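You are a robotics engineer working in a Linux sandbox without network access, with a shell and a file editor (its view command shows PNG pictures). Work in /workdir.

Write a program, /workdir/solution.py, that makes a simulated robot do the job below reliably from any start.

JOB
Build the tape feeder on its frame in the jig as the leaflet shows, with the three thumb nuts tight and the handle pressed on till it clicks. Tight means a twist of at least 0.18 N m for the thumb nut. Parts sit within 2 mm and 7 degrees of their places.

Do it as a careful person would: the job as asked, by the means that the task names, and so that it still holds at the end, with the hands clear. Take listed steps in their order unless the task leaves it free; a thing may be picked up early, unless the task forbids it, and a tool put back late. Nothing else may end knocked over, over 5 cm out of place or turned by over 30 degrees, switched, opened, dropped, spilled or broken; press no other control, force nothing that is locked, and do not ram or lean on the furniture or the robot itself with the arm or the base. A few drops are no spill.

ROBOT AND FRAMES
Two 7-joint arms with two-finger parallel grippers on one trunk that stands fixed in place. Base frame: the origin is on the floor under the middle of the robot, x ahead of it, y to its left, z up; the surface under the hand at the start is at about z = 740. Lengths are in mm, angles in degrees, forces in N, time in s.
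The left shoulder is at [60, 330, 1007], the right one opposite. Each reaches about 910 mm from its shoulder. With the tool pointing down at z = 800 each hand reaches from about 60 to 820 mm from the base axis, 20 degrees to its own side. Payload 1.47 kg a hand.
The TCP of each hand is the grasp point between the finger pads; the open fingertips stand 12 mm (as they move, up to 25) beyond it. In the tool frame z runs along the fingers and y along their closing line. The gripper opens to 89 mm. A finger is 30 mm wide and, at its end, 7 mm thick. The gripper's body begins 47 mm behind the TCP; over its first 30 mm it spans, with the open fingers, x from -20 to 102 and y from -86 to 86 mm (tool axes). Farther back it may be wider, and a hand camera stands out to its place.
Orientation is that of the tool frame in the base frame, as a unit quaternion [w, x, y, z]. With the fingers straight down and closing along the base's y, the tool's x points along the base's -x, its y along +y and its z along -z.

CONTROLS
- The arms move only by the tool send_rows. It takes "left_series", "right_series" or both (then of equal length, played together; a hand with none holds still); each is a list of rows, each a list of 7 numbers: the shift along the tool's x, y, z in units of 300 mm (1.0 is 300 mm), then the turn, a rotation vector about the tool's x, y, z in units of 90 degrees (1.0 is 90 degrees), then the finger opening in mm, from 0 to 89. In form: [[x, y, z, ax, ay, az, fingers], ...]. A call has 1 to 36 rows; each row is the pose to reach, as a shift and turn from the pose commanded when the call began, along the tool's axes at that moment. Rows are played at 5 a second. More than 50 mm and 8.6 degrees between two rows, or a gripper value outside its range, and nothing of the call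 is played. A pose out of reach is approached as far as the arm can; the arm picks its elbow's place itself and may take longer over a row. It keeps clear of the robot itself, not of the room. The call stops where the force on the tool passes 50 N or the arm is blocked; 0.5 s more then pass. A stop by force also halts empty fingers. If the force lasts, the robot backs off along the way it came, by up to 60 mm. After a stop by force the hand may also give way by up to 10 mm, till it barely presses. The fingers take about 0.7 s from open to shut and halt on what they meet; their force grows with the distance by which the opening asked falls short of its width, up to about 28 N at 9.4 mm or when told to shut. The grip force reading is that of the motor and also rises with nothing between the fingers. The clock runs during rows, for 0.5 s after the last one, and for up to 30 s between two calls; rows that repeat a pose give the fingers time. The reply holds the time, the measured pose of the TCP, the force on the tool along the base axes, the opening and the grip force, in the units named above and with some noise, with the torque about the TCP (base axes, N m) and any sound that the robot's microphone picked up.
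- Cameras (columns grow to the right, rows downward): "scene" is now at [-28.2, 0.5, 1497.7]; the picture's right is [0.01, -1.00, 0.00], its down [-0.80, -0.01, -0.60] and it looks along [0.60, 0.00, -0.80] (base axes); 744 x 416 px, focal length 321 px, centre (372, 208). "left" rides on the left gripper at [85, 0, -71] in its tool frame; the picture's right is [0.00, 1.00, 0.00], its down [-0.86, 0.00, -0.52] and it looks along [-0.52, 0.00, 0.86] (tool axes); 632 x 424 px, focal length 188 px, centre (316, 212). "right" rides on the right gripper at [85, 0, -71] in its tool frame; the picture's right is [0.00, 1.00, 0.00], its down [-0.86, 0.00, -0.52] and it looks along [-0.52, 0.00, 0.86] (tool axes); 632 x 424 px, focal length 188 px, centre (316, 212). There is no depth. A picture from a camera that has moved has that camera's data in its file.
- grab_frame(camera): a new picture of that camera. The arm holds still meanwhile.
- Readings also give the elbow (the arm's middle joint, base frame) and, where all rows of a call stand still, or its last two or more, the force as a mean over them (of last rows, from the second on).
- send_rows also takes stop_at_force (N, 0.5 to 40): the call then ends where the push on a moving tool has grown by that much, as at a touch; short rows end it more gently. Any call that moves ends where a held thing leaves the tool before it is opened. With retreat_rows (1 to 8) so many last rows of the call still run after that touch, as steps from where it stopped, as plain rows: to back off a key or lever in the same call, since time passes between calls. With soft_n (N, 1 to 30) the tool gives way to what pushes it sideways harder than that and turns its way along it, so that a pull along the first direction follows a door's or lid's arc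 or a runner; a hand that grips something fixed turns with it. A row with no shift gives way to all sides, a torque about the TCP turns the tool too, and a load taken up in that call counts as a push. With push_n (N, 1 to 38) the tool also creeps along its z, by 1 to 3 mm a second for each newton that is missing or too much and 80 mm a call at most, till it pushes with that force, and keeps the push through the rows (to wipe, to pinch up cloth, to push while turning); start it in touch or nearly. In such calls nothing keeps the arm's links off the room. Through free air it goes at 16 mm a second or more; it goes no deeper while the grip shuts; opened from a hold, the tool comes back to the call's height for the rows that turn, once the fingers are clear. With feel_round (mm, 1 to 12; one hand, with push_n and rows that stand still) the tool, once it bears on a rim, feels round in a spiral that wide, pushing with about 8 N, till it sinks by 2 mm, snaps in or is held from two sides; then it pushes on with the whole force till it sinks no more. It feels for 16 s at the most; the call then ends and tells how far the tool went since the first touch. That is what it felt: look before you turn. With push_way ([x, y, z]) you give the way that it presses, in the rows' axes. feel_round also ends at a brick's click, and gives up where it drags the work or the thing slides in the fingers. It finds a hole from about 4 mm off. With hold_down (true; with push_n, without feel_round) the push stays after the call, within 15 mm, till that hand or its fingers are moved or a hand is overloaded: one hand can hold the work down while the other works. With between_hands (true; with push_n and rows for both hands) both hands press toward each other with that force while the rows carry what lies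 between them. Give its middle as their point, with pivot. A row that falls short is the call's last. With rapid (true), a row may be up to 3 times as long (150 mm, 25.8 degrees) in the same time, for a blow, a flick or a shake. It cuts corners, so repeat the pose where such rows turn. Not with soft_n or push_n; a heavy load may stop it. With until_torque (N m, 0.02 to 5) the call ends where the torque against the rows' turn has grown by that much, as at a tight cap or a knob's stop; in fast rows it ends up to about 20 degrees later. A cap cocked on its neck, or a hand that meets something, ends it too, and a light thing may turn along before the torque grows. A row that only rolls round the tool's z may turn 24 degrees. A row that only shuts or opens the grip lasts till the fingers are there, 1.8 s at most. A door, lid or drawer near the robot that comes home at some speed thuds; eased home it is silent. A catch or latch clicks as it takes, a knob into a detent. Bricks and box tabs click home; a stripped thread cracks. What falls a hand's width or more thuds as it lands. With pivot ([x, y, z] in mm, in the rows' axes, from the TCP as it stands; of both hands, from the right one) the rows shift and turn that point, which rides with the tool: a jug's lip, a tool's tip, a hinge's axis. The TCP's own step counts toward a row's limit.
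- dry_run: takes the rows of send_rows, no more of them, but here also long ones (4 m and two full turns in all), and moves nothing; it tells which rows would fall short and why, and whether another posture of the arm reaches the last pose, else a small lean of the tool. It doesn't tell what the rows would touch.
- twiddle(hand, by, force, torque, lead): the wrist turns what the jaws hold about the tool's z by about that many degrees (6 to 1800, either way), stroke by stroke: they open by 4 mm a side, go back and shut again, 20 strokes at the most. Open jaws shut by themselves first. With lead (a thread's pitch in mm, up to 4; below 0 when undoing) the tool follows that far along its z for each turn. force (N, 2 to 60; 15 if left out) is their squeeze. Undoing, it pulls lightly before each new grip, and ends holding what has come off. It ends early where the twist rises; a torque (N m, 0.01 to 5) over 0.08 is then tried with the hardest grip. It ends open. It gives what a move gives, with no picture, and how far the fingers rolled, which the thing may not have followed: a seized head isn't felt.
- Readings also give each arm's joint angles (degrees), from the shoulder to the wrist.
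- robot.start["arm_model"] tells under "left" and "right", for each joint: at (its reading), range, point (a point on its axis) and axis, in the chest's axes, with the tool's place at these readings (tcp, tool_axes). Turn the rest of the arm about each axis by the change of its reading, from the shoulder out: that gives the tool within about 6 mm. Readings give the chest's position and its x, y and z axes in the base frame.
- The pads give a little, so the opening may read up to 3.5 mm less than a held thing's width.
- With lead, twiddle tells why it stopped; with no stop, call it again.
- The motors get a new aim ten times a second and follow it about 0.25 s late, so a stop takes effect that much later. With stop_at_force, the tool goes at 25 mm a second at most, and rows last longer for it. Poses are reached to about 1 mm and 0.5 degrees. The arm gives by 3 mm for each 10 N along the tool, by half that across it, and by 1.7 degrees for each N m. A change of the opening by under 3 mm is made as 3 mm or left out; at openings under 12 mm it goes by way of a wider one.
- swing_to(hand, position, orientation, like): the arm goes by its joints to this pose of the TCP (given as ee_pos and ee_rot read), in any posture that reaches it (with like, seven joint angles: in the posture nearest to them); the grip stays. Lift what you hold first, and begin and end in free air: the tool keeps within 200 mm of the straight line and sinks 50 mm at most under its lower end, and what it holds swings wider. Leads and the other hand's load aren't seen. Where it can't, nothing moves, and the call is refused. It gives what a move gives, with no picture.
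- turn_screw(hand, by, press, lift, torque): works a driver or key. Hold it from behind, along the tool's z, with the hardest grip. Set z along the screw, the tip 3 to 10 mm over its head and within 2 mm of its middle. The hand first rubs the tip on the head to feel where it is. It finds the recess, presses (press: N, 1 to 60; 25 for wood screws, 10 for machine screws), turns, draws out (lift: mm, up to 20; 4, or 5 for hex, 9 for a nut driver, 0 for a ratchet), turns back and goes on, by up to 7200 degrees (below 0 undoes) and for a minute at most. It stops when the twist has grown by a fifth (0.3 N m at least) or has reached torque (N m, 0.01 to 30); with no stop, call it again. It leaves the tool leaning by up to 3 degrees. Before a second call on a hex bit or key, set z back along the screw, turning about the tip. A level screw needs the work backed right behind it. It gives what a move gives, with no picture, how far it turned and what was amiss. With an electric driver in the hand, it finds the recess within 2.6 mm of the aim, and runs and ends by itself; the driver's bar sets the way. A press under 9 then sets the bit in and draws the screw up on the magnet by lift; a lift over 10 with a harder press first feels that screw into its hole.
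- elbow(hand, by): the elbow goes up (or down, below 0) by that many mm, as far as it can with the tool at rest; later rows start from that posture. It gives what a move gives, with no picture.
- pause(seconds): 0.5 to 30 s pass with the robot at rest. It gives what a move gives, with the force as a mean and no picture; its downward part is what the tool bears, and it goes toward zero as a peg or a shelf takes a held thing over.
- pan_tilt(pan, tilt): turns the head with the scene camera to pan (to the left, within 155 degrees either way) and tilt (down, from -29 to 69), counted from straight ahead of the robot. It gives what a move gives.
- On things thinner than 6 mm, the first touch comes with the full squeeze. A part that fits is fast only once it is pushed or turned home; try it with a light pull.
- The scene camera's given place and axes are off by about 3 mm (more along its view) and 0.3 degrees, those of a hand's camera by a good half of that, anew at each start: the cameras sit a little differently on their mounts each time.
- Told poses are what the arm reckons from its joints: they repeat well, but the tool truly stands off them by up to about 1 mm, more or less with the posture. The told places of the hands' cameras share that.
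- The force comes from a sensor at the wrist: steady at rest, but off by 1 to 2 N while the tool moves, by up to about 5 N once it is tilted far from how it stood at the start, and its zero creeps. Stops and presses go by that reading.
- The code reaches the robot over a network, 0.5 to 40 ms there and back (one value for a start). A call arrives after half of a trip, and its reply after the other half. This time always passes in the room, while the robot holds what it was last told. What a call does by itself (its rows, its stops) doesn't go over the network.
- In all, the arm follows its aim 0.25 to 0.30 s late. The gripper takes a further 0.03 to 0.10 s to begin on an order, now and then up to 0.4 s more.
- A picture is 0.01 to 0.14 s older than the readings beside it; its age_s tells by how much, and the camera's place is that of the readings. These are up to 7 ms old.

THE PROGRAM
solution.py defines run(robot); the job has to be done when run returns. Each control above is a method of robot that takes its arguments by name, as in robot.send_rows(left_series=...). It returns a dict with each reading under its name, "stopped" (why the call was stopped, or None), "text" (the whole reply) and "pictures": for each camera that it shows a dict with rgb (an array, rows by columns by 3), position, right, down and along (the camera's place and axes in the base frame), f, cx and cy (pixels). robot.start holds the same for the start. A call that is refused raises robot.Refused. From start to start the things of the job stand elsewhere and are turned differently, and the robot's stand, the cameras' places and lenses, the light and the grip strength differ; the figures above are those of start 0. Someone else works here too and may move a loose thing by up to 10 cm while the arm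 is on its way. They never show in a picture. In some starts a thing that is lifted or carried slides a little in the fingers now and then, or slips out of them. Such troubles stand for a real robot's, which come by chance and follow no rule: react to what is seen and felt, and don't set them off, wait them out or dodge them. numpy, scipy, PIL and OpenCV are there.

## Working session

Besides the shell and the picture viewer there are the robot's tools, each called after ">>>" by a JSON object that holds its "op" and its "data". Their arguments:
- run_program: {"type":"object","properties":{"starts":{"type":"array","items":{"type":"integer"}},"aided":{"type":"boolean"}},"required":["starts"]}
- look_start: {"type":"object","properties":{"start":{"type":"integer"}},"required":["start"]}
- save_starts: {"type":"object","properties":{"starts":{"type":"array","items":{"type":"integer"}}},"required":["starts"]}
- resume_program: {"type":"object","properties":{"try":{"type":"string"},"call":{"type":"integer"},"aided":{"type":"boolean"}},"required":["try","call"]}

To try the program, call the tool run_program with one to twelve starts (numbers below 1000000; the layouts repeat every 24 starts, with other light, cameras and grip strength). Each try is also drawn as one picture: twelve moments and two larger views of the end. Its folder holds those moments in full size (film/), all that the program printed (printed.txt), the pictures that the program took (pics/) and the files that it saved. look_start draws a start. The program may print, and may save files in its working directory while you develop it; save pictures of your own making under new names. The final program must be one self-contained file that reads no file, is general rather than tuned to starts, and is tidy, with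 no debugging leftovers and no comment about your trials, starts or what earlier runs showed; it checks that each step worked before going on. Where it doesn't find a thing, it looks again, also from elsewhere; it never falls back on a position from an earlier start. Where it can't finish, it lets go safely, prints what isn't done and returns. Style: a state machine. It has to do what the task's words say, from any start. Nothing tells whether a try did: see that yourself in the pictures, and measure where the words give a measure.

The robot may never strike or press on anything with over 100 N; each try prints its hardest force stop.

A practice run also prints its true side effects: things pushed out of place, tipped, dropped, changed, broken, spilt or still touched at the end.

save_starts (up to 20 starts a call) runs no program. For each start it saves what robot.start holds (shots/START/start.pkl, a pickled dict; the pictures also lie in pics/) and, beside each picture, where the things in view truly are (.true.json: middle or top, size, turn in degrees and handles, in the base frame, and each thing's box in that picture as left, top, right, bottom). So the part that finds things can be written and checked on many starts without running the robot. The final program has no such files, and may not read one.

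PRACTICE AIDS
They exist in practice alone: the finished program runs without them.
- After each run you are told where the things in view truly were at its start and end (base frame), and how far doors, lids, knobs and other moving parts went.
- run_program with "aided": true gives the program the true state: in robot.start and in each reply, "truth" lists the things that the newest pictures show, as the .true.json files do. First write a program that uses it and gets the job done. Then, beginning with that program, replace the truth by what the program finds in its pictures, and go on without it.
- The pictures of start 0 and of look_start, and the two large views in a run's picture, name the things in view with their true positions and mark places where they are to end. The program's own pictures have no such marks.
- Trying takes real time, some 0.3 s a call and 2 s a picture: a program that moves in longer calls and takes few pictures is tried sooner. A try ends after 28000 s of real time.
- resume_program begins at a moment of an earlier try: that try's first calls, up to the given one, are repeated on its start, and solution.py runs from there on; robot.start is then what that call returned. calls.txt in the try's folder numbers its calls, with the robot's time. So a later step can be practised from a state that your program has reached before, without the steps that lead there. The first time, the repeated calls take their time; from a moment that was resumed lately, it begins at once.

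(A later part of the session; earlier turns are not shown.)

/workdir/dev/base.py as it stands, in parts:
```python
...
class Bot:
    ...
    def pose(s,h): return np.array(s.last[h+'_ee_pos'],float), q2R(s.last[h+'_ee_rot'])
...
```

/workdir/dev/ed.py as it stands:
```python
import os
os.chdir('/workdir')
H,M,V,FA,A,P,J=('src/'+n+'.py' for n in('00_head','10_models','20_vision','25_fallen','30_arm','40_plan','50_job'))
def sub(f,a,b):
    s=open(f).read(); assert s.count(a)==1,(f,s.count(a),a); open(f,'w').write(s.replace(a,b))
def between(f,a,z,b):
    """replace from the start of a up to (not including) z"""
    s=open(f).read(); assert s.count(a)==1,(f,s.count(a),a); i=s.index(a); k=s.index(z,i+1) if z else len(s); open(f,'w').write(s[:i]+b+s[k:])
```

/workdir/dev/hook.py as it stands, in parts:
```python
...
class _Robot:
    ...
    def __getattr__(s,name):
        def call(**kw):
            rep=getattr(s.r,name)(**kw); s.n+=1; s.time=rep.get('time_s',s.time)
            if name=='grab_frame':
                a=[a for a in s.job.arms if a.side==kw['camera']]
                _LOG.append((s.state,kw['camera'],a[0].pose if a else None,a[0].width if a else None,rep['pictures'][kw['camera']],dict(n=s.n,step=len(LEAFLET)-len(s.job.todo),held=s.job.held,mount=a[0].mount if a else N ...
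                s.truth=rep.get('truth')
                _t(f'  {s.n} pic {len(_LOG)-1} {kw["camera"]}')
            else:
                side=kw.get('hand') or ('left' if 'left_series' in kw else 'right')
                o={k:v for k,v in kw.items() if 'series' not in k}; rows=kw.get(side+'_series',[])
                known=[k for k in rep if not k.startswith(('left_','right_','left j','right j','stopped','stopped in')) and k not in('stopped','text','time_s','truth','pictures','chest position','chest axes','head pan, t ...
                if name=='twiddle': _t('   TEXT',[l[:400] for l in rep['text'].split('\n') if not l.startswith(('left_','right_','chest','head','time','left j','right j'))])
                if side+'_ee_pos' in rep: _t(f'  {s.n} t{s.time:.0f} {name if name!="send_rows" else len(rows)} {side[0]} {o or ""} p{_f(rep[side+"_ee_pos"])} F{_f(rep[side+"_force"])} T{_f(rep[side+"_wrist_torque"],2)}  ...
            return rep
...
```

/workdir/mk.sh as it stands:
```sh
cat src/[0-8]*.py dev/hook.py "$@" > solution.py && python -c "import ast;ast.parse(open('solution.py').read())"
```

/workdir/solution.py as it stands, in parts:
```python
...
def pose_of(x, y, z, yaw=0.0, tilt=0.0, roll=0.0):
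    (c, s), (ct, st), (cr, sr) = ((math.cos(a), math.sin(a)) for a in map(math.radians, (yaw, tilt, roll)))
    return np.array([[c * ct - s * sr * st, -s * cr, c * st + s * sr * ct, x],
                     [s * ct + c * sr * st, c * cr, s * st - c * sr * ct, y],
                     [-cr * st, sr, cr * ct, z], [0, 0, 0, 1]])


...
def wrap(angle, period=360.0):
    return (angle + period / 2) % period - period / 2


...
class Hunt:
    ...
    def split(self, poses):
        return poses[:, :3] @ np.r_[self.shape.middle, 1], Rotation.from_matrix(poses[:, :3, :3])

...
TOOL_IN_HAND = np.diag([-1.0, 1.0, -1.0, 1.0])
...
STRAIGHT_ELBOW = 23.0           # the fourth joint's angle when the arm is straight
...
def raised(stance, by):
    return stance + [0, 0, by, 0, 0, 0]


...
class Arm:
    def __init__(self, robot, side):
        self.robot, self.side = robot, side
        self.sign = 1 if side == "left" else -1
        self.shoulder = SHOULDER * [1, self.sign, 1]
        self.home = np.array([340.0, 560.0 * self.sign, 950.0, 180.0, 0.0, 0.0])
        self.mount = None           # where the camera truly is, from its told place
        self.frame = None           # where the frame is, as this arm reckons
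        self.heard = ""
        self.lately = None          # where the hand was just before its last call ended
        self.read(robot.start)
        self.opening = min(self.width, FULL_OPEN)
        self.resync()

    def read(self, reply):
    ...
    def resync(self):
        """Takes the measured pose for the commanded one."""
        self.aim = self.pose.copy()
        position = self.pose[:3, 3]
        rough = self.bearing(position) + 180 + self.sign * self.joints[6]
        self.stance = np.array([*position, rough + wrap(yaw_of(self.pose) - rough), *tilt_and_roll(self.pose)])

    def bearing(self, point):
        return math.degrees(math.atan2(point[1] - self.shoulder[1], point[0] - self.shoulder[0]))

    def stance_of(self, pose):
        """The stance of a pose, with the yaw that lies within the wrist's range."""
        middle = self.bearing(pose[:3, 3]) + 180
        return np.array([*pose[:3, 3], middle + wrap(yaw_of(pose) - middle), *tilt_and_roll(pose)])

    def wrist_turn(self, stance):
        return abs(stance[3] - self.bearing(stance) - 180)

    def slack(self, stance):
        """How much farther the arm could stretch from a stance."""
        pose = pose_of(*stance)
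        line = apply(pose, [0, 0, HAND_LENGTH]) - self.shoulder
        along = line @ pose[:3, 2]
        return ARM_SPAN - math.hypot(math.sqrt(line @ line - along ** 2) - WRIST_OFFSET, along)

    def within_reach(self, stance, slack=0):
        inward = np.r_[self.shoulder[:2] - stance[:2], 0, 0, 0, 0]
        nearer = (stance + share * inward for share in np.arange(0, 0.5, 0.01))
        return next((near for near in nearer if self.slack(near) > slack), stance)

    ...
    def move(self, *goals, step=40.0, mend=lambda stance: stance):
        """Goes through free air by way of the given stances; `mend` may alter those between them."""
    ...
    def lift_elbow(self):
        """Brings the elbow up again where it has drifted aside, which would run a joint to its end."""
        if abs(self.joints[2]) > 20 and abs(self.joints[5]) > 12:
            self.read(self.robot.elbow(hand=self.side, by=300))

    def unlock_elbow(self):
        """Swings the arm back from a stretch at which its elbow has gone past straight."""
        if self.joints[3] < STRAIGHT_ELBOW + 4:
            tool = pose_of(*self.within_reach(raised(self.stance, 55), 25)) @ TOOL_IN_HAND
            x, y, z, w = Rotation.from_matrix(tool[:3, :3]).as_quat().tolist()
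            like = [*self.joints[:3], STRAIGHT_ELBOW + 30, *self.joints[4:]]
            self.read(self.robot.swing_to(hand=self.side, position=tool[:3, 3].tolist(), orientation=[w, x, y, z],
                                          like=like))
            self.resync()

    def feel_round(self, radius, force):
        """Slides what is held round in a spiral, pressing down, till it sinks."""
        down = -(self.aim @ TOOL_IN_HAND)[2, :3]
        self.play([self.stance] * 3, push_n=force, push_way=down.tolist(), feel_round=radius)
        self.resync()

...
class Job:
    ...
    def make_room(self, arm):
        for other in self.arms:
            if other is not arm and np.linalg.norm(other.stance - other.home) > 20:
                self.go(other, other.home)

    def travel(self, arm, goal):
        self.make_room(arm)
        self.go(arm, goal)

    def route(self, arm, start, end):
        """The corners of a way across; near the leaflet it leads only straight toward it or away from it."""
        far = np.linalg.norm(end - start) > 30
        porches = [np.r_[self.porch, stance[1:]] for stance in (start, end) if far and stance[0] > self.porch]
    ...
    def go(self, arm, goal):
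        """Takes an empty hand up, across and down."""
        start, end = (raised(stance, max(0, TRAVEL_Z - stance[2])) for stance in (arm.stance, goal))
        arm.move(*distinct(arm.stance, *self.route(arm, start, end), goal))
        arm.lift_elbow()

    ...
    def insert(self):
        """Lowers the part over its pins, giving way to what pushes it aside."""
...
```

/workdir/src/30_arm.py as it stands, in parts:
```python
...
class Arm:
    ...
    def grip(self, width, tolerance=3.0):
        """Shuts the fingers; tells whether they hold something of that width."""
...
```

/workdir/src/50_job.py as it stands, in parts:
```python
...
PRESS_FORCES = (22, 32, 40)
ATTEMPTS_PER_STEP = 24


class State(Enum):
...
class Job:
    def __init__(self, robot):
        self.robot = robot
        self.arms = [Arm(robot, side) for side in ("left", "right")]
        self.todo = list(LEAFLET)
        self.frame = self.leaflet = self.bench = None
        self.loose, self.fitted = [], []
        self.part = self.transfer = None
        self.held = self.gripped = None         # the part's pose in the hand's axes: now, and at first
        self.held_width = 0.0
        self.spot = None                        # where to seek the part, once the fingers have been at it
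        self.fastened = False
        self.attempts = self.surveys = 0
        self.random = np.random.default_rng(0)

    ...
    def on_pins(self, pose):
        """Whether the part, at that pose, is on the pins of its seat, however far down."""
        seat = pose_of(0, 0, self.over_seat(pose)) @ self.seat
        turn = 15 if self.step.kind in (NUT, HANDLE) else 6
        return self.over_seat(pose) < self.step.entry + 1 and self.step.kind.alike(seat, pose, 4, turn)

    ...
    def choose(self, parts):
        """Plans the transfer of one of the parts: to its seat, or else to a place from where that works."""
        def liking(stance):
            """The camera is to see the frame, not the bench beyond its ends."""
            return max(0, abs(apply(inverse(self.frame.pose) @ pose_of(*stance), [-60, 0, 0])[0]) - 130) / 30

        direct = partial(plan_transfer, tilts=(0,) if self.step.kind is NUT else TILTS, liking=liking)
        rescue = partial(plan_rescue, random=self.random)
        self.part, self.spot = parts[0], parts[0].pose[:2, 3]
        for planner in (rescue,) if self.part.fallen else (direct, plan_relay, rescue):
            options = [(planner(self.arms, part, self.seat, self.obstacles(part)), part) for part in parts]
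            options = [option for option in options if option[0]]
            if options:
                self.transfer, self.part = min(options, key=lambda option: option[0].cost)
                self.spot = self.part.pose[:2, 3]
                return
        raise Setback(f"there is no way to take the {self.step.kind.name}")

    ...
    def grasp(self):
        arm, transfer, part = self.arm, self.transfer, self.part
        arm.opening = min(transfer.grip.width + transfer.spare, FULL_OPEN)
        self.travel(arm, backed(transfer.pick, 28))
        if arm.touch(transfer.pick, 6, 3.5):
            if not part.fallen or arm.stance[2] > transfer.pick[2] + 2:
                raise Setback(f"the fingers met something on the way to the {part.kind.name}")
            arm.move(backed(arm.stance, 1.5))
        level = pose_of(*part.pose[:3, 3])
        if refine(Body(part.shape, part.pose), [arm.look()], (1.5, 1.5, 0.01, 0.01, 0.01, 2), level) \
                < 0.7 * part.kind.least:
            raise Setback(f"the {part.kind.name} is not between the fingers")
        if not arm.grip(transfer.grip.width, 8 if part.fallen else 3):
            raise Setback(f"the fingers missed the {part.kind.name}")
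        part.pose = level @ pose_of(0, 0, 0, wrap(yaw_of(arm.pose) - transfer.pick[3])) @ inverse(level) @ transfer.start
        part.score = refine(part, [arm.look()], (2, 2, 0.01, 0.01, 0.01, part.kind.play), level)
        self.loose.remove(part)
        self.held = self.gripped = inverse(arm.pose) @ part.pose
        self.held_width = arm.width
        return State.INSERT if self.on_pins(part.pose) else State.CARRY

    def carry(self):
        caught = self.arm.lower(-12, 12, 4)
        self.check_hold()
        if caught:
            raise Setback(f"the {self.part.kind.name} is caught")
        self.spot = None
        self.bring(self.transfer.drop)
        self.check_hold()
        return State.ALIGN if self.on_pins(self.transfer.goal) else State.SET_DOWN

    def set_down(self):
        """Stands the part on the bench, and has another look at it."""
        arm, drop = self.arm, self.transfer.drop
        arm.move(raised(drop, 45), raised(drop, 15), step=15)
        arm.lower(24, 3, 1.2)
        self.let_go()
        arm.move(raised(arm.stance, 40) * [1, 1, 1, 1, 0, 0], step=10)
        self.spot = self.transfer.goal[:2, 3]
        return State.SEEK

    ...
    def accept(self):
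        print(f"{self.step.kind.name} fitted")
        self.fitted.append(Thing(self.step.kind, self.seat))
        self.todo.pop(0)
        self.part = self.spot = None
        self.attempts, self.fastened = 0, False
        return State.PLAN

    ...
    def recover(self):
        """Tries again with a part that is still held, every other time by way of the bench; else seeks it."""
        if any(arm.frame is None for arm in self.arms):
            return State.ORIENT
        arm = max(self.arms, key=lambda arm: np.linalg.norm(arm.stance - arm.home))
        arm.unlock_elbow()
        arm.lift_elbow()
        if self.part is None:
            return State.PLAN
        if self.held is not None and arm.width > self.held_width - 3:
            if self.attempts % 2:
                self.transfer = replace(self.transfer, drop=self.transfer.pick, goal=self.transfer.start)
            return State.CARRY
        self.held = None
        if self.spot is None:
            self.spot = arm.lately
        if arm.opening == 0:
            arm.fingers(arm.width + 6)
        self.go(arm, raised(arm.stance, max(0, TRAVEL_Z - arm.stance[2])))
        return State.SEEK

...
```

```bash
cd /workdir && cat src/[0-8]*.py > solution.py && cat >> solution.py <<'E'

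def run(robot):
    arm=Arm(robot,'left'); other=Arm(robot,'right'); other.move(other.home)
    def j(): return '(%d %d %d)'%tuple(arm.joints[:3])
    def mv(*g):
        try: arm.move(*g)
        except Setback as e: print('STOP',end=' ')
    arm.lift_elbow(); mv(arm.home); arm.lift_elbow(); print(j())
    rng=np.random.default_rng(0)
    for k in range(34):
        home=k%2==0
        if home: mv(arm.home); arm.lift_elbow()
        while True:
            g=arm.stance_of(pose_of(rng.uniform(330,720),rng.uniform(-200,560),840,rng.uniform(0,360)))
            if arm.slack(g)>10 and arm.wrist_turn(g)<130: break
        if k==0: g=np.array([707,73,840,93,0,0.])
        a=j(); mv(g); b=j(); arm.lift_elbow()
        out=f"{'H' if home else ' '}{a}>r{np.linalg.norm(g[:2]-arm.shoulder[:2]):.0f} b{arm.bearing(g):.0f} {b}{j() if j()!=b else ''}"
        if abs(arm.joints[2])>90:
            way=g[:2]-arm.shoulder[:2]; way/=np.linalg.norm(way)
            mv(np.r_[arm.shoulder[:2]+way*(360 if arm.joints[1]<0 else 600),880,g[3:]]); out+=' UNW'+j(); arm.lift_elbow(); out+=j(); mv(g); out+=j()
        print(out)
E
```

```text
(no output)
```

>>> {"op": "run_program", "data": {"starts": [0]}}

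```text
start 0: the program ran to its end; ended at 195 s after 73 calls; force stops 0; side effects: none; picture: runs/029_start0/film.png
truly, at the start (base frame, mm): white gear middle [741.0, 450.0, 751.0], turned 120.0 degrees; yellow gear middle [586.0, 223.0, 747.0], turned -114.0 degrees; sprocket wheel middle [726.0, 193.0, 745.0], turned -100.0 degrees; stepper drive middle [640.0, 503.0, 751.0], turned 125.0 degrees; feeder control card middle [345.0, 104.0, 746.0], turned -87.0 degrees; guide roller middle [654.0, 237.0, 750.0], turned 93.0 degrees; guide roller middle [511.0, 222.0, 750.0], turned -21.0 degrees; peel wheel middle [743.0, -240.0, 749.0], turned 21.0 degrees; pinch wheel middle [611.0, -372.0, 749.0], turned -141.0 degrees; latch lever middle [550.0, -467.0, 749.0], turned 146.0 degrees; feeder side cover middle [703.0, -25.0, 748.0], turned -87.0 degrees; thumb nut middle [430.0, -189.0, 747.0], turned 51.0 degrees; thumb nut middle [390.0, -50.0, 747.0], turned -39.0 degrees; thumb nut middle [573.0, -278.0, 747.0], turned -10.0 degrees; feeder handle middle [563.0, -230.0, 753.0], turned -4.0 degrees; feeder frame middle [576.0, -2.0, 766.0], turned -90.0 degrees
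truly, at the end (base frame, mm): white gear middle [741.0, 450.0, 751.0], turned 120.0 degrees; yellow gear middle [586.0, 223.0, 747.0], turned -114.0 degrees; sprocket wheel middle [726.0, 193.0, 745.0], turned -100.0 degrees; stepper drive middle [640.0, 503.0, 751.0], turned 125.0 degrees; feeder control card middle [345.0, 104.0, 746.0], turned -87.0 degrees; guide roller middle [654.0, 237.0, 750.0], turned 93.0 degrees; guide roller middle [511.0, 222.0, 750.0], turned -21.0 degrees; peel wheel middle [743.0, -240.0, 749.0], turned 21.0 degrees; pinch wheel middle [611.0, -372.0, 749.0], turned -141.0 degrees; latch lever middle [550.0, -467.0, 749.0], turned 146.0 degrees; feeder side cover middle [703.0, -25.0, 748.0], turned -87.0 degrees; thumb nut middle [430.0, -189.0, 747.0], turned 51.0 degrees; thumb nut middle [390.0, -50.0, 747.0], turned -39.0 degrees; thumb nut middle [573.0, -278.0, 747.0], turned -10.0 degrees; feeder handle middle [563.0, -230.0, 753.0], turned -4.0 degrees
(-18 -20 -19)
H(-18 -20 -19)>r696 b-22 (17 56 9)
 (17 56 9)>r361 b20 (-6 -8 -13)
H(-13 -21 -24)>r319 b-4 (-6 -16 10)
 (-6 -16 10)>r653 b-1 (-4 43 7)
H(-31 -19 -7)>r587 b-24 (5 32 21)
 (5 32 21)>r567 b-13 (5 26 9)
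H(-22 -20 -15)>r421 b-13 (6 2 6)
 (6 2 6)>r571 b-29 (21 27 8)
H(-14 -21 -23)>r320 b19 (-22 -16 4)
 (-22 -16 4)>r578 b-46 (20 32 30)(27 30 22)
H(-16 -20 -21)>r680 b-31 (25 51 10)
 (25 51 10)>r572 b-42 (30 27 12)
H(-15 -21 -22)>r582 b-31 (18 30 15)
 (18 30 15)>r394 b28 (-24 -2 -4)
H(-35 -19 -3)>r483 b24 (-27 12 3)
 (-27 12 3)>r665 b-16 (16 46 -1)
H(-16 -20 -21)>r481 b-15 (0 12 15)
 (0 12 15)>r433 b4 (-13 4 9)
H(-22 -20 -15)>r389 b33 (-32 -3 0)
 (-32 -3 0)>r613 b-16 (-10 40 34)(10 35 6)
H(-19 -21 -18)>r608 b16 (-11 34 -6)
 (-11 34 -6)>r287 b5 (2 -24 -8)
H(-13 -21 -24)>r592 b-34 (26 31 9)
 (26 31 9)>r392 b-12 (20 -2 -7)
H(-6 -23 -30)>r595 b-10 (16 31 -7)
 (16 31 -7)>r441 b12 (20 6 -32)
H(-16 -21 -21)>r691 b-21 (18 53 4)
 (18 53 4)>r373 b-43 (6 -7 36)
H(-51 -20 10)>r615 b-32 (1 42 39)(14 37 21)
 (14 37 21)>r379 b-39 (-2 -6 42)
H(-33 -19 -5)>r507 b25 (-26 16 1)
 (-26 16 1)>r630 b-13 (-9 43 31)(-6 41 27)
H(-43 -19 4)>r619 b8 (-20 37 15)
 (-20 37 15)>r667 b15 (-20 47 7)
```

```bash
cd /workdir && cat src/[0-8]*.py > solution.py && cat >> solution.py <<'E'

def run(robot):
    arm=Arm(robot,'left')
    def j(): return '(%d %d %d)'%tuple(arm.joints[:3])
    def mv(*g):
        try: arm.move(*g)
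        except Setback as e: print('STOP',end=' ')
    g=arm.stance.copy(); out=j(); arm.lift_elbow(); out+=j()
    way=g[:2]-arm.shoulder[:2]; way/=np.linalg.norm(way)
    mv(np.r_[arm.shoulder[:2]+way*360,880,g[3:]]); out+=' UNW'+j(); arm.lift_elbow(); out+=j(); arm.lift_elbow(); out+=j(); mv(g); out+=j()
    mv(np.array([502,-135,832,161,0,0.])); out+=j()
    print(out)
E
grep -E " l  p|elbow l" runs/027_start84/trace.txt | awk '$1>195 && $1<260' | sed 's/F\[.*\] w/w/' | cut -c1-120 | tail -9;  grep -E " l  p|elbow l" runs/027_start84/trace.txt | awk '$1<260' | grep -c elbow; grep -E "elbow l" runs/027_start84/trace.txt | sed 's/F\[.*\] w/w/;s/{.*}//' | cut -c1-120 | head -20
```

```text
  258 t370 19 l  p[707.1 72.7 831.5] w88.7/0.1 j7 -44.9  
  259 t371 elbow l {'hand': 'left', 'by': 300} p[707.0 72.3 831.8] w88.7/0.1 j7 -45.0  
10
  1 t1 elbow l  p[479.2 352.5 1037.8] w88.7/0.1 j7 169.0  
  11 t22 elbow l  p[586.2 184.0 836.7] w88.7/0.0 j7 -66.5  
  17 t32 elbow l  p[339.1 559.7 950.5] w88.7/0.2 j7 -28.0  
  56 t92 elbow l  p[532.8 332.0 833.8] w88.7/0.0 j7 -16.8  
  59 t94 elbow l  p[533.2 330.8 800.6] w24.1/0.1 j7 -26.9  
  115 t167 elbow l  p[557.7 434.9 837.1] w88.7/0.1 j7 61.1  
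  155 t221 elbow l  p[353.2 192.9 831.1] w88.7/0.0 j7 14.5  
  158 t223 elbow l  p[352.3 193.6 797.3] w23.5/0.1 j7 17.7  
  195 t276 elbow l  p[340.8 559.2 951.7] w88.7/0.1 j7 -47.1  
  259 t371 elbow l  p[707.0 72.3 831.8] w88.7/0.1 j7 -45.0  
  262 t373 elbow l  p[706.6 72.6 798.3] w22.8/0.0 j7 -43.9  
  280 t394 elbow l  p[515.6 -90.6 834.7] w88.7/0.1 j7 45.9  
  281 t395 elbow l  p[515.6 -90.6 834.6] w88.7/0.1 j7 45.9  
  283 t402 elbow l  p[339.6 559.7 948.2] w88.7/0.0 j7 -35.3  
  294 t427 elbow l  p[502.0 -134.4 832.5] w88.7/0.1 j7 30.3  
  453 t684 elbow l  p[337.3 558.4 949.8] w88.7/0.1 j7 -33.5  
```

>>> {"op": "resume_program", "data": {"try": "027_start84", "call": 277}}

```text
start 84: the program ran to its end; ended at 400 s after 6 calls; force stops 0; side effects: none; picture: runs/030_start84/film.png
truly, at the start (base frame, mm): white gear middle [532.0, 332.0, 751.0], turned 106.0 degrees; yellow gear middle [677.0, 371.0, 747.0], turned -71.0 degrees; sprocket wheel middle [437.0, 106.0, 745.0], turned 52.0 degrees; stepper drive middle [553.0, 423.0, 751.0], turned -103.0 degrees; feeder control card middle [680.0, 471.0, 746.0], turned 89.0 degrees; guide roller middle [795.0, 506.0, 750.0], turned 14.0 degrees; guide roller middle [352.0, 193.0, 750.0], turned -35.0 degrees; peel wheel middle [540.0, -258.0, 749.0], turned 115.0 degrees; pinch wheel middle [624.0, -201.0, 749.0], turned -150.0 degrees; latch lever middle [709.0, -173.0, 749.0], turned 58.0 degrees; feeder side cover middle [707.0, 74.0, 748.0], turned -87.0 degrees; thumb nut middle [502.0, -135.0, 747.0], turned -37.0 degrees; thumb nut middle [336.0, -58.0, 747.0], turned -109.0 degrees; thumb nut middle [376.0, -122.0, 747.0], turned 111.0 degrees; feeder handle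 middle [453.0, -33.0, 753.0], turned -180.0 degrees; feeder frame middle [576.0, 98.0, 766.0], turned -90.0 degrees
truly, at the end (base frame, mm): white gear middle [561.0, 191.0, 762.0], turned 110.0 degrees; yellow gear middle [566.0, 221.0, 764.0], turned -106.0 degrees; sprocket wheel middle [591.0, 241.0, 768.0], turned 51.0 degrees; stepper drive middle [561.0, 164.0, 763.0], turned -90.0 degrees; feeder control card middle [559.0, 92.0, 763.0], turned -90.0 degrees; guide roller middle [605.0, 128.0, 762.0], turned 12.0 degrees; peel wheel middle [601.0, 32.0, 761.0], turned 141.0 degrees; pinch wheel middle [601.0, 2.0, 761.0], turned -107.0 degrees; latch lever middle [551.0, -15.0, 761.0], turned -90.0 degrees; feeder side cover middle [576.0, 118.0, 782.0], turned -90.0 degrees; thumb nut middle [502.0, -135.0, 747.0], turned -37.0 degrees; thumb nut middle [336.0, -58.0, 747.0], turned -109.0 degrees; thumb nut middle [376.0, -122.0, 747.0], turned 111.0 degrees; feeder handle middle [453.0, -33.0, 753.0], turned -180.0 degrees; feeder frame middle [576.0, 98.0, 766.0], turned -90.0 degrees; tape feeder leaflet middle [933.0, 23.0, 873.0], turned -81.0 degrees
STOP (144 -59 -100)(169 -29 -141) UNW(147 23 -125)(153 20 -130)(162 17 -140)(159 -34 -130)(175 -77 -92)
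```

```bash
cd /workdir && python - <<'E'
import sys; sys.path.insert(0,'dev')
from ed import *
between(A,'    def unlock_elbow(self):','    def feel_round','''    def swing(self, stance, like):
        """Goes by the joints to a stance, in the posture nearest to those angles, if there is a way."""
        tool = pose_of(*stance) @ TOOL_IN_HAND
        x, y, z, w = Rotation.from_matrix(tool[:3, :3]).as_quat().tolist()
        with suppress(self.robot.Refused):
            self.read(self.robot.swing_to(hand=self.side, position=tool[:3, 3].tolist(), orientation=[w, x, y, z],
                                          like=like))
            self.resync()

    def unlock_elbow(self):
        """Swings the arm back from a stretch at which its elbow has gone past straight."""
        if self.joints[3] < STRAIGHT_ELBOW + 4:
            like = [*self.joints[:3], STRAIGHT_ELBOW + 30, *self.joints[4:]]
            self.swing(self.within_reach(raised(self.stance, 55), 25), like)

    @property
    def wound(self):
        """Whether the shoulder's first and third joints have turned far against each other."""
        return abs(self.joints[2]) > 80

    def unwind(self):
        """Turns those joints back; with the upper arm upright, the hand hardly moves meanwhile."""
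        first, _, third, *rest = self.joints
        self.swing(self.stance, [wrap(first + third), 0, 0, *rest])

''')
sub(A,'''        self.mount = None  ''','''        self.hub = np.array([470.0, 330.0 * self.sign, 920.0, 180.0, 0.0, 0.0])   # the upper arm is upright there
        self.mount = None  ''')
sub(J,'''        self.make_room(arm)
        self.go(arm, goal)
''','''        self.make_room(arm)
        if arm.wound:
            self.go(arm, arm.hub)
            arm.unwind()
        self.go(arm, goal)
''')
E
cat src/[0-8]*.py > solution.py && cat >> solution.py <<'E'

def run(robot):
    arm=Arm(robot,'left')
    def j(): return str(np.round(arm.joints))+str(np.round(arm.pose[:3,3]))
    def mv(*g):
        try: arm.move(*g)
        except Setback as e: print('STOP',end=' ')
    g=arm.stance.copy(); print(j())
    mv(arm.hub); print(j()); arm.lift_elbow(); print(j())
    sw=robot.swing_to
    class R:
        Refused=robot.Refused; send_rows=robot.send_rows; elbow=robot.elbow
        def swing_to(**k):
            try: r=sw(**k)
            except robot.Refused as e: print(e); raise
            print([l[:200] for l in r['text'].split('\n') if not l.startswith(('left','right','chest','head'))]); return r
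    arm.robot=R
    arm.unwind(); print(j()); mv(g); print(j())
    mv(np.array([502,-135,832,161,0,0.])); print(j())
E
```

```text
(no output)
```

>>> {"op": "resume_program", "data": {"try": "027_start84", "call": 277}}

```text
start 84: the program ran to its end; ended at 403 s after 5 calls; force stops 0; side effects: none; picture: runs/031_start84/film.png
truly, at the start (base frame, mm): white gear middle [532.0, 332.0, 751.0], turned 106.0 degrees; yellow gear middle [677.0, 371.0, 747.0], turned -71.0 degrees; sprocket wheel middle [437.0, 106.0, 745.0], turned 52.0 degrees; stepper drive middle [553.0, 423.0, 751.0], turned -103.0 degrees; feeder control card middle [680.0, 471.0, 746.0], turned 89.0 degrees; guide roller middle [795.0, 506.0, 750.0], turned 14.0 degrees; guide roller middle [352.0, 193.0, 750.0], turned -35.0 degrees; peel wheel middle [540.0, -258.0, 749.0], turned 115.0 degrees; pinch wheel middle [624.0, -201.0, 749.0], turned -150.0 degrees; latch lever middle [709.0, -173.0, 749.0], turned 58.0 degrees; feeder side cover middle [707.0, 74.0, 748.0], turned -87.0 degrees; thumb nut middle [502.0, -135.0, 747.0], turned -37.0 degrees; thumb nut middle [336.0, -58.0, 747.0], turned -109.0 degrees; thumb nut middle [376.0, -122.0, 747.0], turned 111.0 degrees; feeder handle middle [453.0, -33.0, 753.0], turned -180.0 degrees; feeder frame middle [576.0, 98.0, 766.0], turned -90.0 degrees
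truly, at the end (base frame, mm): white gear middle [561.0, 191.0, 762.0], turned 110.0 degrees; yellow gear middle [566.0, 221.0, 764.0], turned -106.0 degrees; sprocket wheel middle [591.0, 241.0, 768.0], turned 51.0 degrees; stepper drive middle [561.0, 164.0, 763.0], turned -90.0 degrees; feeder control card middle [559.0, 92.0, 763.0], turned -90.0 degrees; guide roller middle [605.0, 128.0, 762.0], turned 12.0 degrees; peel wheel middle [601.0, 32.0, 761.0], turned 141.0 degrees; pinch wheel middle [601.0, 2.0, 761.0], turned -107.0 degrees; latch lever middle [551.0, -15.0, 761.0], turned -90.0 degrees; feeder side cover middle [576.0, 118.0, 782.0], turned -90.0 degrees; thumb nut middle [502.0, -135.0, 747.0], turned -37.0 degrees; thumb nut middle [336.0, -58.0, 747.0], turned -109.0 degrees; thumb nut middle [376.0, -122.0, 747.0], turned 111.0 degrees; feeder handle middle [453.0, -33.0, 753.0], turned -180.0 degrees; feeder frame middle [576.0, 98.0, 766.0], turned -90.0 degrees
[ 144.  -60. -100.  101.  -61.   76.  -32.][575. 117. 853.]
[ 86. -43. -75. 131. -44.  70.  35.][470. 330. 919.]
[ 27.  -9. -26. 134.  -5.  54.   4.][470. 330. 920.]
['time_s: 396.8']
[  1.  -8.  -1. 134.   0.  54.   0.][470. 330. 920.]
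[ 11.  24.  13. 105.  -7.  52. -63.][575. 117. 852.]
[43. 42.  5. 80. -4. 58. 30.][ 501. -135.  831.]
```

```bash
cd /workdir && python - <<'E'
import sys; sys.path.insert(0,'dev')
from ed import *
sub(J,'''        if not arm.grip(transfer.grip.width, 8 if part.fallen else 3):''','''        if not arm.grip(transfer.grip.width, 3 if self.on_pins(transfer.goal) else 8):''')
sub(J,'''        if caught:
            raise''','''        if caught:
            self.held = None
            raise''')
sub(J,'''        for planner in (rescue,) if self.part.fallen else (direct, plan_relay, rescue):
''','''        planners = [rescue] if self.part.fallen else [direct, plan_relay, rescue]
        if self.setbacks >= SETBACKS_PER_PLACE and not self.on_pins(self.part.pose):
            planners.reverse()
        for planner in planners:
''')
sub(J,'ATTEMPTS_PER_STEP = 24\n','ATTEMPTS_PER_STEP = 30\nSETBACKS_PER_PLACE = 3          # after so many, a part is first taken to another place\n')
sub(J,'self.attempts = self.surveys = 0','self.attempts = self.setbacks = self.surveys = 0')
sub(J,'''        self.spot = self.transfer.goal[:2, 3]
        return''','''        self.spot, self.setbacks = self.transfer.goal[:2, 3], 0
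        return''')
sub(J,'self.attempts, self.fastened = 0, False','self.attempts, self.setbacks, self.fastened = 0, 0, False')
sub(J,'''            return State.ORIENT
        arm = max(''','''            return State.ORIENT
        self.setbacks += 1
        arm = max(''')
sub(J,'if self.attempts % 2:','if self.setbacks % 2 == 0:')
sub('dev/hook.py',''' j7 {rep[side+"_joint angles"][6]}',''',''' j7 {rep[side+"_joint angles"][6]}/{rep[side+"_joint angles"][2]:.0f}',''')
E
grep -n "def recover" -A24 src/50_job.py; cat dev/t7.py | head -40; ls dev/t*.py | xargs grep -l plan_relay
```

```text
541:    def recover(self):
542-        """Tries again with a part that is still held, every other time by way of the bench; else seeks it."""
543-        if any(arm.frame is None for arm in self.arms):
544-            return State.ORIENT
545-        self.setbacks += 1
546-        arm = max(self.arms, key=lambda arm: np.linalg.norm(arm.stance - arm.home))
547-        arm.unlock_elbow()
548-        arm.lift_elbow()
549-        if self.part is None:
550-            return State.PLAN
551-        if self.held is not None and arm.width > self.held_width - 3:
552-            if self.setbacks % 2 == 0:
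553-                self.transfer = replace(self.transfer, drop=self.transfer.pick, goal=self.transfer.start)
554-            return State.CARRY
555-        self.held = None
556-        if self.spot is None:
557-            self.spot = arm.lately
558-        if arm.opening == 0:
559-            arm.fingers(arm.width + 6)
560-        self.go(arm, raised(arm.stance, max(0, TRAVEL_Z - arm.stance[2])))
561-        return State.SEEK
562-
563-    def leave(self):
564-        """Lays down what is still held, and takes both hands clear."""
565-        if self.held is not None:
from lib import *
F,T=true_things(14); print([(t.kind.name,t.pose[:2,3],round(yaw_of(t.pose))) for t in T if t.kind is HANDLE],F.pose[:3,3])
st=LEAFLET[7]
for c,g,h in holds(LEVER,(0,20))[:6]:
    b=Body(hand_shape(g.width,g.spare),F.pose@st.seat@h)
    P=apply(inverse(b.pose)@F.pose,F.shape.wire); d=b.shape.distance(P); print(g.x,round(tilt_of(h)),round(b.gap(F),2),F.shape.wire[d.argmin()],d.min())
L=pickle.load(open('runs/008_start0/log.pkl','rb')); print([(l[0] if isinstance(l[0],str) else 0) for l in L],[type(x) for x in L[0]])
dev/t6.py
```

```bash
cd /workdir && sh mk.sh
```

```text
(no output)
```

>>> {"op": "run_program", "data": {"starts": [110,112,90,91,92,93]}}

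```text
start 110: the program ran to its end; ended at 781 s after 434 calls; force stops 0; side effects: none; picture: runs/032_start110/film.png
truly, at the start (base frame, mm): white gear middle [478.0, 48.0, 751.0], turned 60.0 degrees; yellow gear middle [647.0, 457.0, 747.0], turned -78.0 degrees; sprocket wheel middle [385.0, 288.0, 745.0], turned -33.0 degrees; stepper drive middle [806.0, 426.0, 751.0], turned 58.0 degrees; feeder control card middle [627.0, 581.0, 746.0], turned -64.0 degrees; guide roller middle [631.0, 337.0, 750.0], turned -20.0 degrees; guide roller middle [781.0, 300.0, 750.0], turned -108.0 degrees; peel wheel middle [442.0, -224.0, 749.0], turned 9.0 degrees; pinch wheel middle [745.0, -137.0, 749.0], turned -29.0 degrees; latch lever middle [459.0, -63.0, 749.0], turned -93.0 degrees; feeder side cover middle [710.0, 116.0, 748.0], turned -93.0 degrees; thumb nut middle [636.0, -210.0, 747.0], turned 157.0 degrees; thumb nut middle [591.0, -290.0, 747.0], turned -61.0 degrees; thumb nut middle [565.0, -158.0, 747.0], turned -7.0 degrees; feeder handle middle [913.0, -221.0, 753.0], turned -41.0 degrees; feeder frame middle [576.0, 98.0, 766.0], turned -90.0 degrees
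truly, at the end (base frame, mm): white gear middle [450.0, 122.0, 751.0], turned 122.0 degrees; yellow gear middle [647.0, 457.0, 747.0], turned -78.0 degrees; sprocket wheel middle [385.0, 288.0, 745.0], turned -33.0 degrees; stepper drive middle [806.0, 426.0, 751.0], turned 58.0 degrees; feeder control card middle [627.0, 581.0, 746.0], turned -64.0 degrees; peel wheel middle [442.0, -224.0, 749.0], turned 9.0 degrees; pinch wheel middle [745.0, -137.0, 749.0], turned -29.0 degrees; latch lever middle [459.0, -63.0, 749.0], turned -93.0 degrees; feeder side cover middle [710.0, 116.0, 748.0], turned -93.0 degrees; thumb nut middle [636.0, -210.0, 747.0], turned 157.0 degrees; thumb nut middle [591.0, -290.0, 747.0], turned -61.0 degrees; thumb nut middle [565.0, -158.0, 747.0], turned -7.0 degrees; feeder handle middle [913.0, -221.0, 753.0], turned -41.0 degrees
INSERT: the white gear has slid off its pins
INSERT: the white gear does not go down on its seat
GRASP: the white gear is not between the fingers
GRASP: the white gear is not between the fingers
GRASP: the white gear is not between the fingers
GRASP: the white gear is not between the fingers
INSERT: the white gear does not go down on its seat
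GRASP: the white gear is not between the fingers
INSERT: the white gear has slid off its pins
INSERT: the white gear does not go down on its seat
not done: white gear, yellow gear, sprocket wheel, stepper drive, control card, guide roller, guide roller, latch lever, pinch wheel, peel wheel, side cover, thumb nut, thumb nut, thumb nut, handle

start 112: the program ran to its end; ended at 980 s after 643 calls; force stops 0; side effects: none; picture: runs/032_start112/film.png
truly, at the start (base frame, mm): white gear middle [460.0, 174.0, 751.0], turned 87.0 degrees; yellow gear middle [542.0, 440.0, 747.0], turned -152.0 degrees; sprocket wheel middle [534.0, 277.0, 745.0], turned 95.0 degrees; stepper drive middle [376.0, 274.0, 751.0], turned 172.0 degrees; feeder control card middle [748.0, 299.0, 746.0], turned 65.0 degrees; guide roller middle [542.0, 362.0, 750.0], turned -7.0 degrees; guide roller middle [886.0, 392.0, 750.0], turned 116.0 degrees; peel wheel middle [436.0, -365.0, 749.0], turned 109.0 degrees; pinch wheel middle [594.0, -289.0, 749.0], turned 170.0 degrees; latch lever middle [762.0, -388.0, 749.0], turned 141.0 degrees; feeder side cover middle [708.0, -42.0, 748.0], turned 91.0 degrees; thumb nut middle [589.0, -351.0, 747.0], turned 124.0 degrees; thumb nut middle [495.0, -63.0, 747.0], turned -16.0 degrees; thumb nut middle [463.0, -140.0, 747.0], turned 146.0 degrees; feeder handle middle [844.0, -287.0, 753.0], turned 72.0 degrees; feeder frame middle [576.0, -2.0, 766.0], turned -90.0 degrees
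truly, at the end (base frame, mm): white gear middle [561.0, 92.0, 762.0], turned 80.0 degrees; yellow gear middle [566.0, 121.0, 764.0], turned 158.0 degrees; sprocket wheel middle [591.0, 142.0, 768.0], turned 162.0 degrees; stepper drive middle [561.0, 65.0, 763.0], turned -90.0 degrees; feeder control card middle [559.0, -8.0, 763.0], turned -90.0 degrees; guide roller middle [603.0, 80.0, 762.0], turned -6.0 degrees; peel wheel middle [601.0, -68.0, 761.0], turned 155.0 degrees; pinch wheel middle [601.0, -97.0, 761.0], turned -179.0 degrees; latch lever middle [551.0, -115.0, 761.0], turned -90.0 degrees; feeder side cover middle [576.0, 20.0, 782.0], turned -90.0 degrees; thumb nut middle [608.0, -20.0, 784.0], turned 40.0 degrees; thumb nut middle [577.0, -124.0, 784.0], turned -17.0 degrees; thumb nut middle [544.0, 160.0, 784.0], turned 129.0 degrees; feeder handle middle [602.0, -157.0, 765.0], turned 90.0 degrees
white gear fitted
yellow gear fitted
CARRY: the left arm did not get through: stopped in row 3 (left hand): the held thing left the tool; the commanded pose is now the measured one
CARRY: the left arm did not get through: stopped in row 10 (left hand): the held thing left the tool; the commanded pose is now the measured one
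sprocket wheel fitted
stepper drive fitted
control card fitted
guide roller fitted
guide roller fitted
latch lever fitted
pinch wheel fitted
peel wheel fitted
side cover fitted
thumb nut fitted
CARRY: the right arm did not get through: stopped in row 6 (right hand): the held thing left the tool; the commanded pose is now the measured one
thumb nut fitted
thumb nut fitted
handle fitted
done

start 90: the program ran to its end; ended at 1135 s after 660 calls; force stops 0; side effects: none; picture: runs/032_start90/film.png
truly, at the start (base frame, mm): white gear middle [345.0, 265.0, 751.0], turned 59.0 degrees; yellow gear middle [657.0, 406.0, 747.0], turned 18.0 degrees; sprocket wheel middle [685.0, 553.0, 745.0], turned -132.0 degrees; stepper drive middle [759.0, 344.0, 751.0], turned -58.0 degrees; feeder control card middle [403.0, 385.0, 746.0], turned 61.0 degrees; guide roller middle [654.0, 119.0, 750.0], turned 3.0 degrees; guide roller middle [850.0, 400.0, 750.0], turned -143.0 degrees; peel wheel middle [365.0, 109.0, 749.0], turned -38.0 degrees; pinch wheel middle [456.0, -177.0, 749.0], turned 62.0 degrees; latch lever middle [553.0, -164.0, 749.0], turned 145.0 degrees; feeder side cover middle [747.0, 82.0, 748.0], turned -90.0 degrees; thumb nut middle [681.0, -180.0, 747.0], turned -127.0 degrees; thumb nut middle [662.0, -95.0, 747.0], turned 145.0 degrees; thumb nut middle [838.0, -125.0, 747.0], turned -42.0 degrees; feeder handle middle [390.0, -80.0, 753.0], turned 88.0 degrees; feeder frame middle [576.0, 98.0, 766.0], turned -90.0 degrees
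truly, at the end (base frame, mm): white gear middle [561.0, 192.0, 762.0], turned 60.0 degrees; yellow gear middle [566.0, 221.0, 764.0], turned -18.0 degrees; sprocket wheel middle [591.0, 242.0, 768.0], turned -132.0 degrees; stepper drive middle [561.0, 164.0, 763.0], turned -90.0 degrees; feeder control card middle [559.0, 92.0, 763.0], turned -90.0 degrees; guide roller middle [605.0, 128.0, 762.0], turned 127.0 degrees; peel wheel middle [601.0, 32.0, 761.0], turned -37.0 degrees; pinch wheel middle [601.0, 2.0, 761.0], turned 98.0 degrees; latch lever middle [551.0, -15.0, 761.0], turned -90.0 degrees; feeder side cover middle [576.0, 118.0, 782.0], turned -90.0 degrees; thumb nut middle [608.0, 80.0, 784.0], turned 137.0 degrees; thumb nut middle [544.0, 260.0, 784.0], turned 122.0 degrees; thumb nut middle [577.0, -24.0, 784.0], turned -58.0 degrees; feeder handle middle [602.0, -57.0, 765.0], turned 90.0 degrees
white gear fitted
yellow gear fitted
sprocket wheel fitted
stepper drive fitted
control card fitted
guide roller fitted
guide roller fitted
CARRY: the right arm did not get through: stopped in row 24 (right hand): the held thing left the tool; the commanded pose is now the measured one
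latch lever fitted
pinch wheel fitted
peel wheel fitted
side cover fitted
thumb nut fitted
CARRY: the right arm did not get through: stopped in row 10 (right hand): the held thing left the tool; the commanded pose is now the measured one
thumb nut fitted
thumb nut fitted
handle fitted
done

start 91: the program ran to its end; ended at 946 s after 599 calls; force stops 0; side effects: none; picture: runs/032_start91/film.png
truly, at the start (base frame, mm): white gear middle [424.0, 191.0, 751.0], turned 134.0 degrees; yellow gear middle [657.0, 244.0, 747.0], turned 125.0 degrees; sprocket wheel middle [371.0, 61.0, 745.0], turned 123.0 degrees; stepper drive middle [768.0, 422.0, 751.0], turned -20.0 degrees; feeder control card middle [866.0, 300.0, 746.0], turned 110.0 degrees; guide roller middle [460.0, 305.0, 750.0], turned 63.0 degrees; guide roller middle [588.0, 364.0, 750.0], turned 139.0 degrees; peel wheel middle [881.0, -274.0, 749.0], turned 161.0 degrees; pinch wheel middle [534.0, -422.0, 749.0], turned -122.0 degrees; latch lever middle [358.0, -265.0, 749.0], turned -8.0 degrees; feeder side cover middle [726.0, -43.0, 748.0], turned -85.0 degrees; thumb nut middle [641.0, -531.0, 747.0], turned -49.0 degrees; thumb nut middle [413.0, -162.0, 747.0], turned 60.0 degrees; thumb nut middle [454.0, -325.0, 747.0], turned -17.0 degrees; feeder handle middle [668.0, -276.0, 753.0], turned -40.0 degrees; feeder frame middle [576.0, -52.0, 766.0], turned -90.0 degrees
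truly, at the end (base frame, mm): white gear middle [561.0, 42.0, 762.0], turned 134.0 degrees; yellow gear middle [566.0, 72.0, 764.0], turned 92.0 degrees; sprocket wheel middle [591.0, 92.0, 768.0], turned 108.0 degrees; stepper drive middle [561.0, 15.0, 763.0], turned -90.0 degrees; feeder control card middle [559.0, -58.0, 763.0], turned -90.0 degrees; guide roller middle [605.0, -22.0, 762.0], turned 64.0 degrees; guide roller middle [603.0, 30.0, 762.0], turned 142.0 degrees; peel wheel middle [601.0, -118.0, 761.0], turned 138.0 degrees; pinch wheel middle [601.0, -147.0, 761.0], turned -124.0 degrees; latch lever middle [551.0, -165.0, 761.0], turned -90.0 degrees; feeder side cover middle [576.0, -30.0, 782.0], turned -90.0 degrees; thumb nut middle [577.0, -174.0, 784.0], turned -144.0 degrees; thumb nut middle [544.0, 110.0, 784.0], turned 40.0 degrees; thumb nut middle [608.0, -70.0, 784.0], turned -33.0 degrees; feeder handle middle [602.0, -207.0, 765.0], turned 90.0 degrees
white gear fitted
yellow gear fitted
CARRY: the right arm did not get through: stopped in row 8 (right hand): the held thing left the tool; the commanded pose is now the measured one
sprocket wheel fitted
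stepper drive fitted
control card fitted
guide roller fitted
guide roller fitted
latch lever fitted
pinch wheel fitted
peel wheel fitted
side cover fitted
thumb nut fitted
thumb nut fitted
thumb nut fitted
handle fitted
done

start 92: the program ran to its end; ended at 874 s after 559 calls; force stops 0; side effects: none; picture: runs/032_start92/film.png
truly, at the start (base frame, mm): white gear middle [728.0, 373.0, 751.0], turned -171.0 degrees; yellow gear middle [425.0, 111.0, 747.0], turned 3.0 degrees; sprocket wheel middle [623.0, 482.0, 745.0], turned -53.0 degrees; stepper drive middle [635.0, 286.0, 751.0], turned -64.0 degrees; feeder control card middle [735.0, 236.0, 746.0], turned -121.0 degrees; guide roller middle [514.0, 271.0, 750.0], turned 97.0 degrees; guide roller middle [462.0, 303.0, 750.0], turned 97.0 degrees; peel wheel middle [392.0, -128.0, 749.0], turned -100.0 degrees; pinch wheel middle [840.0, -264.0, 749.0], turned -112.0 degrees; latch lever middle [490.0, -290.0, 749.0], turned 118.0 degrees; feeder side cover middle [720.0, -12.0, 748.0], turned -87.0 degrees; thumb nut middle [763.0, -452.0, 747.0], turned -85.0 degrees; thumb nut middle [713.0, -203.0, 747.0], turned 4.0 degrees; thumb nut middle [641.0, -318.0, 747.0], turned 23.0 degrees; feeder handle middle [576.0, -309.0, 753.0], turned -20.0 degrees; feeder frame middle [576.0, -2.0, 766.0], turned -90.0 degrees
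truly, at the end (base frame, mm): white gear middle [561.0, 92.0, 762.0], turned -173.0 degrees; yellow gear middle [566.0, 121.0, 764.0], turned 0.0 degrees; sprocket wheel middle [590.0, 142.0, 768.0], turned -53.0 degrees; stepper drive middle [561.0, 64.0, 763.0], turned -90.0 degrees; feeder control card middle [559.0, -8.0, 763.0], turned -90.0 degrees; guide roller middle [603.0, 80.0, 762.0], turned 95.0 degrees; guide roller middle [605.0, 28.0, 762.0], turned 96.0 degrees; peel wheel middle [601.0, -68.0, 761.0], turned -98.0 degrees; pinch wheel middle [601.0, -98.0, 761.0], turned -20.0 degrees; latch lever middle [551.0, -115.0, 761.0], turned -90.0 degrees; feeder side cover middle [576.0, 18.0, 782.0], turned -90.0 degrees; thumb nut middle [577.0, -124.0, 784.0], turned -96.0 degrees; thumb nut middle [608.0, -20.0, 784.0], turned -17.0 degrees; thumb nut middle [544.0, 160.0, 784.0], turned -6.0 degrees; feeder handle middle [602.0, -157.0, 765.0], turned 90.0 degrees
white gear fitted
yellow gear fitted
sprocket wheel fitted
stepper drive fitted
control card fitted
guide roller fitted
guide roller fitted
latch lever fitted
pinch wheel fitted
peel wheel fitted
CARRY: the left arm did not get through: stopped in row 4 (left hand): the held thing left the tool; the commanded pose is now the measured one
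side cover fitted
thumb nut fitted
thumb nut fitted
thumb nut fitted
handle fitted
done

start 93: the program ran to its end; ended at 865 s after 556 calls; force stops 0; side effects: none; picture: runs/032_start93/film.png
truly, at the start (base frame, mm): white gear middle [518.0, 157.0, 751.0], turned 79.0 degrees; yellow gear middle [832.0, 247.0, 747.0], turned -6.0 degrees; sprocket wheel middle [688.0, 227.0, 745.0], turned -16.0 degrees; stepper drive middle [602.0, 343.0, 751.0], turned -90.0 degrees; feeder control card middle [760.0, 121.0, 746.0], turned -90.0 degrees; guide roller middle [333.0, 176.0, 750.0], turned 28.0 degrees; guide roller middle [708.0, 283.0, 750.0], turned 56.0 degrees; peel wheel middle [362.0, -441.0, 749.0], turned -136.0 degrees; pinch wheel middle [344.0, -134.0, 749.0], turned -41.0 degrees; latch lever middle [842.0, -519.0, 749.0], turned 155.0 degrees; feeder side cover middle [718.0, -92.0, 748.0], turned -96.0 degrees; thumb nut middle [519.0, -391.0, 747.0], turned -132.0 degrees; thumb nut middle [653.0, -355.0, 747.0], turned -83.0 degrees; thumb nut middle [716.0, -287.0, 747.0], turned -117.0 degrees; feeder handle middle [713.0, -462.0, 753.0], turned 14.0 degrees; feeder frame middle [576.0, -102.0, 766.0], turned -90.0 degrees
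truly, at the end (base frame, mm): white gear middle [561.0, -8.0, 762.0], turned 76.0 degrees; yellow gear middle [566.0, 21.0, 764.0], turned -20.0 degrees; sprocket wheel middle [591.0, 42.0, 768.0], turned -15.0 degrees; stepper drive middle [561.0, -35.0, 763.0], turned -90.0 degrees; feeder control card middle [559.0, -108.0, 763.0], turned -90.0 degrees; guide roller middle [605.0, -72.0, 762.0], turned 28.0 degrees; guide roller middle [603.0, -20.0, 762.0], turned 53.0 degrees; peel wheel middle [601.0, -168.0, 761.0], turned -75.0 degrees; pinch wheel middle [601.0, -198.0, 761.0], turned -44.0 degrees; latch lever middle [551.0, -215.0, 761.0], turned -90.0 degrees; feeder side cover middle [576.0, -82.0, 782.0], turned -90.0 degrees; thumb nut middle [577.0, -224.0, 784.0], turned -141.0 degrees; thumb nut middle [544.0, 60.0, 784.0], turned -100.0 degrees; thumb nut middle [608.0, -120.0, 784.0], turned -128.0 degrees; feeder handle middle [601.0, -257.0, 765.0], turned 90.0 degrees
white gear fitted
yellow gear fitted
sprocket wheel fitted
stepper drive fitted
control card fitted
guide roller fitted
guide roller fitted
latch lever fitted
pinch wheel fitted
peel wheel fitted
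side cover fitted
thumb nut fitted
thumb nut fitted
thumb nut fitted
handle fitted
done
```

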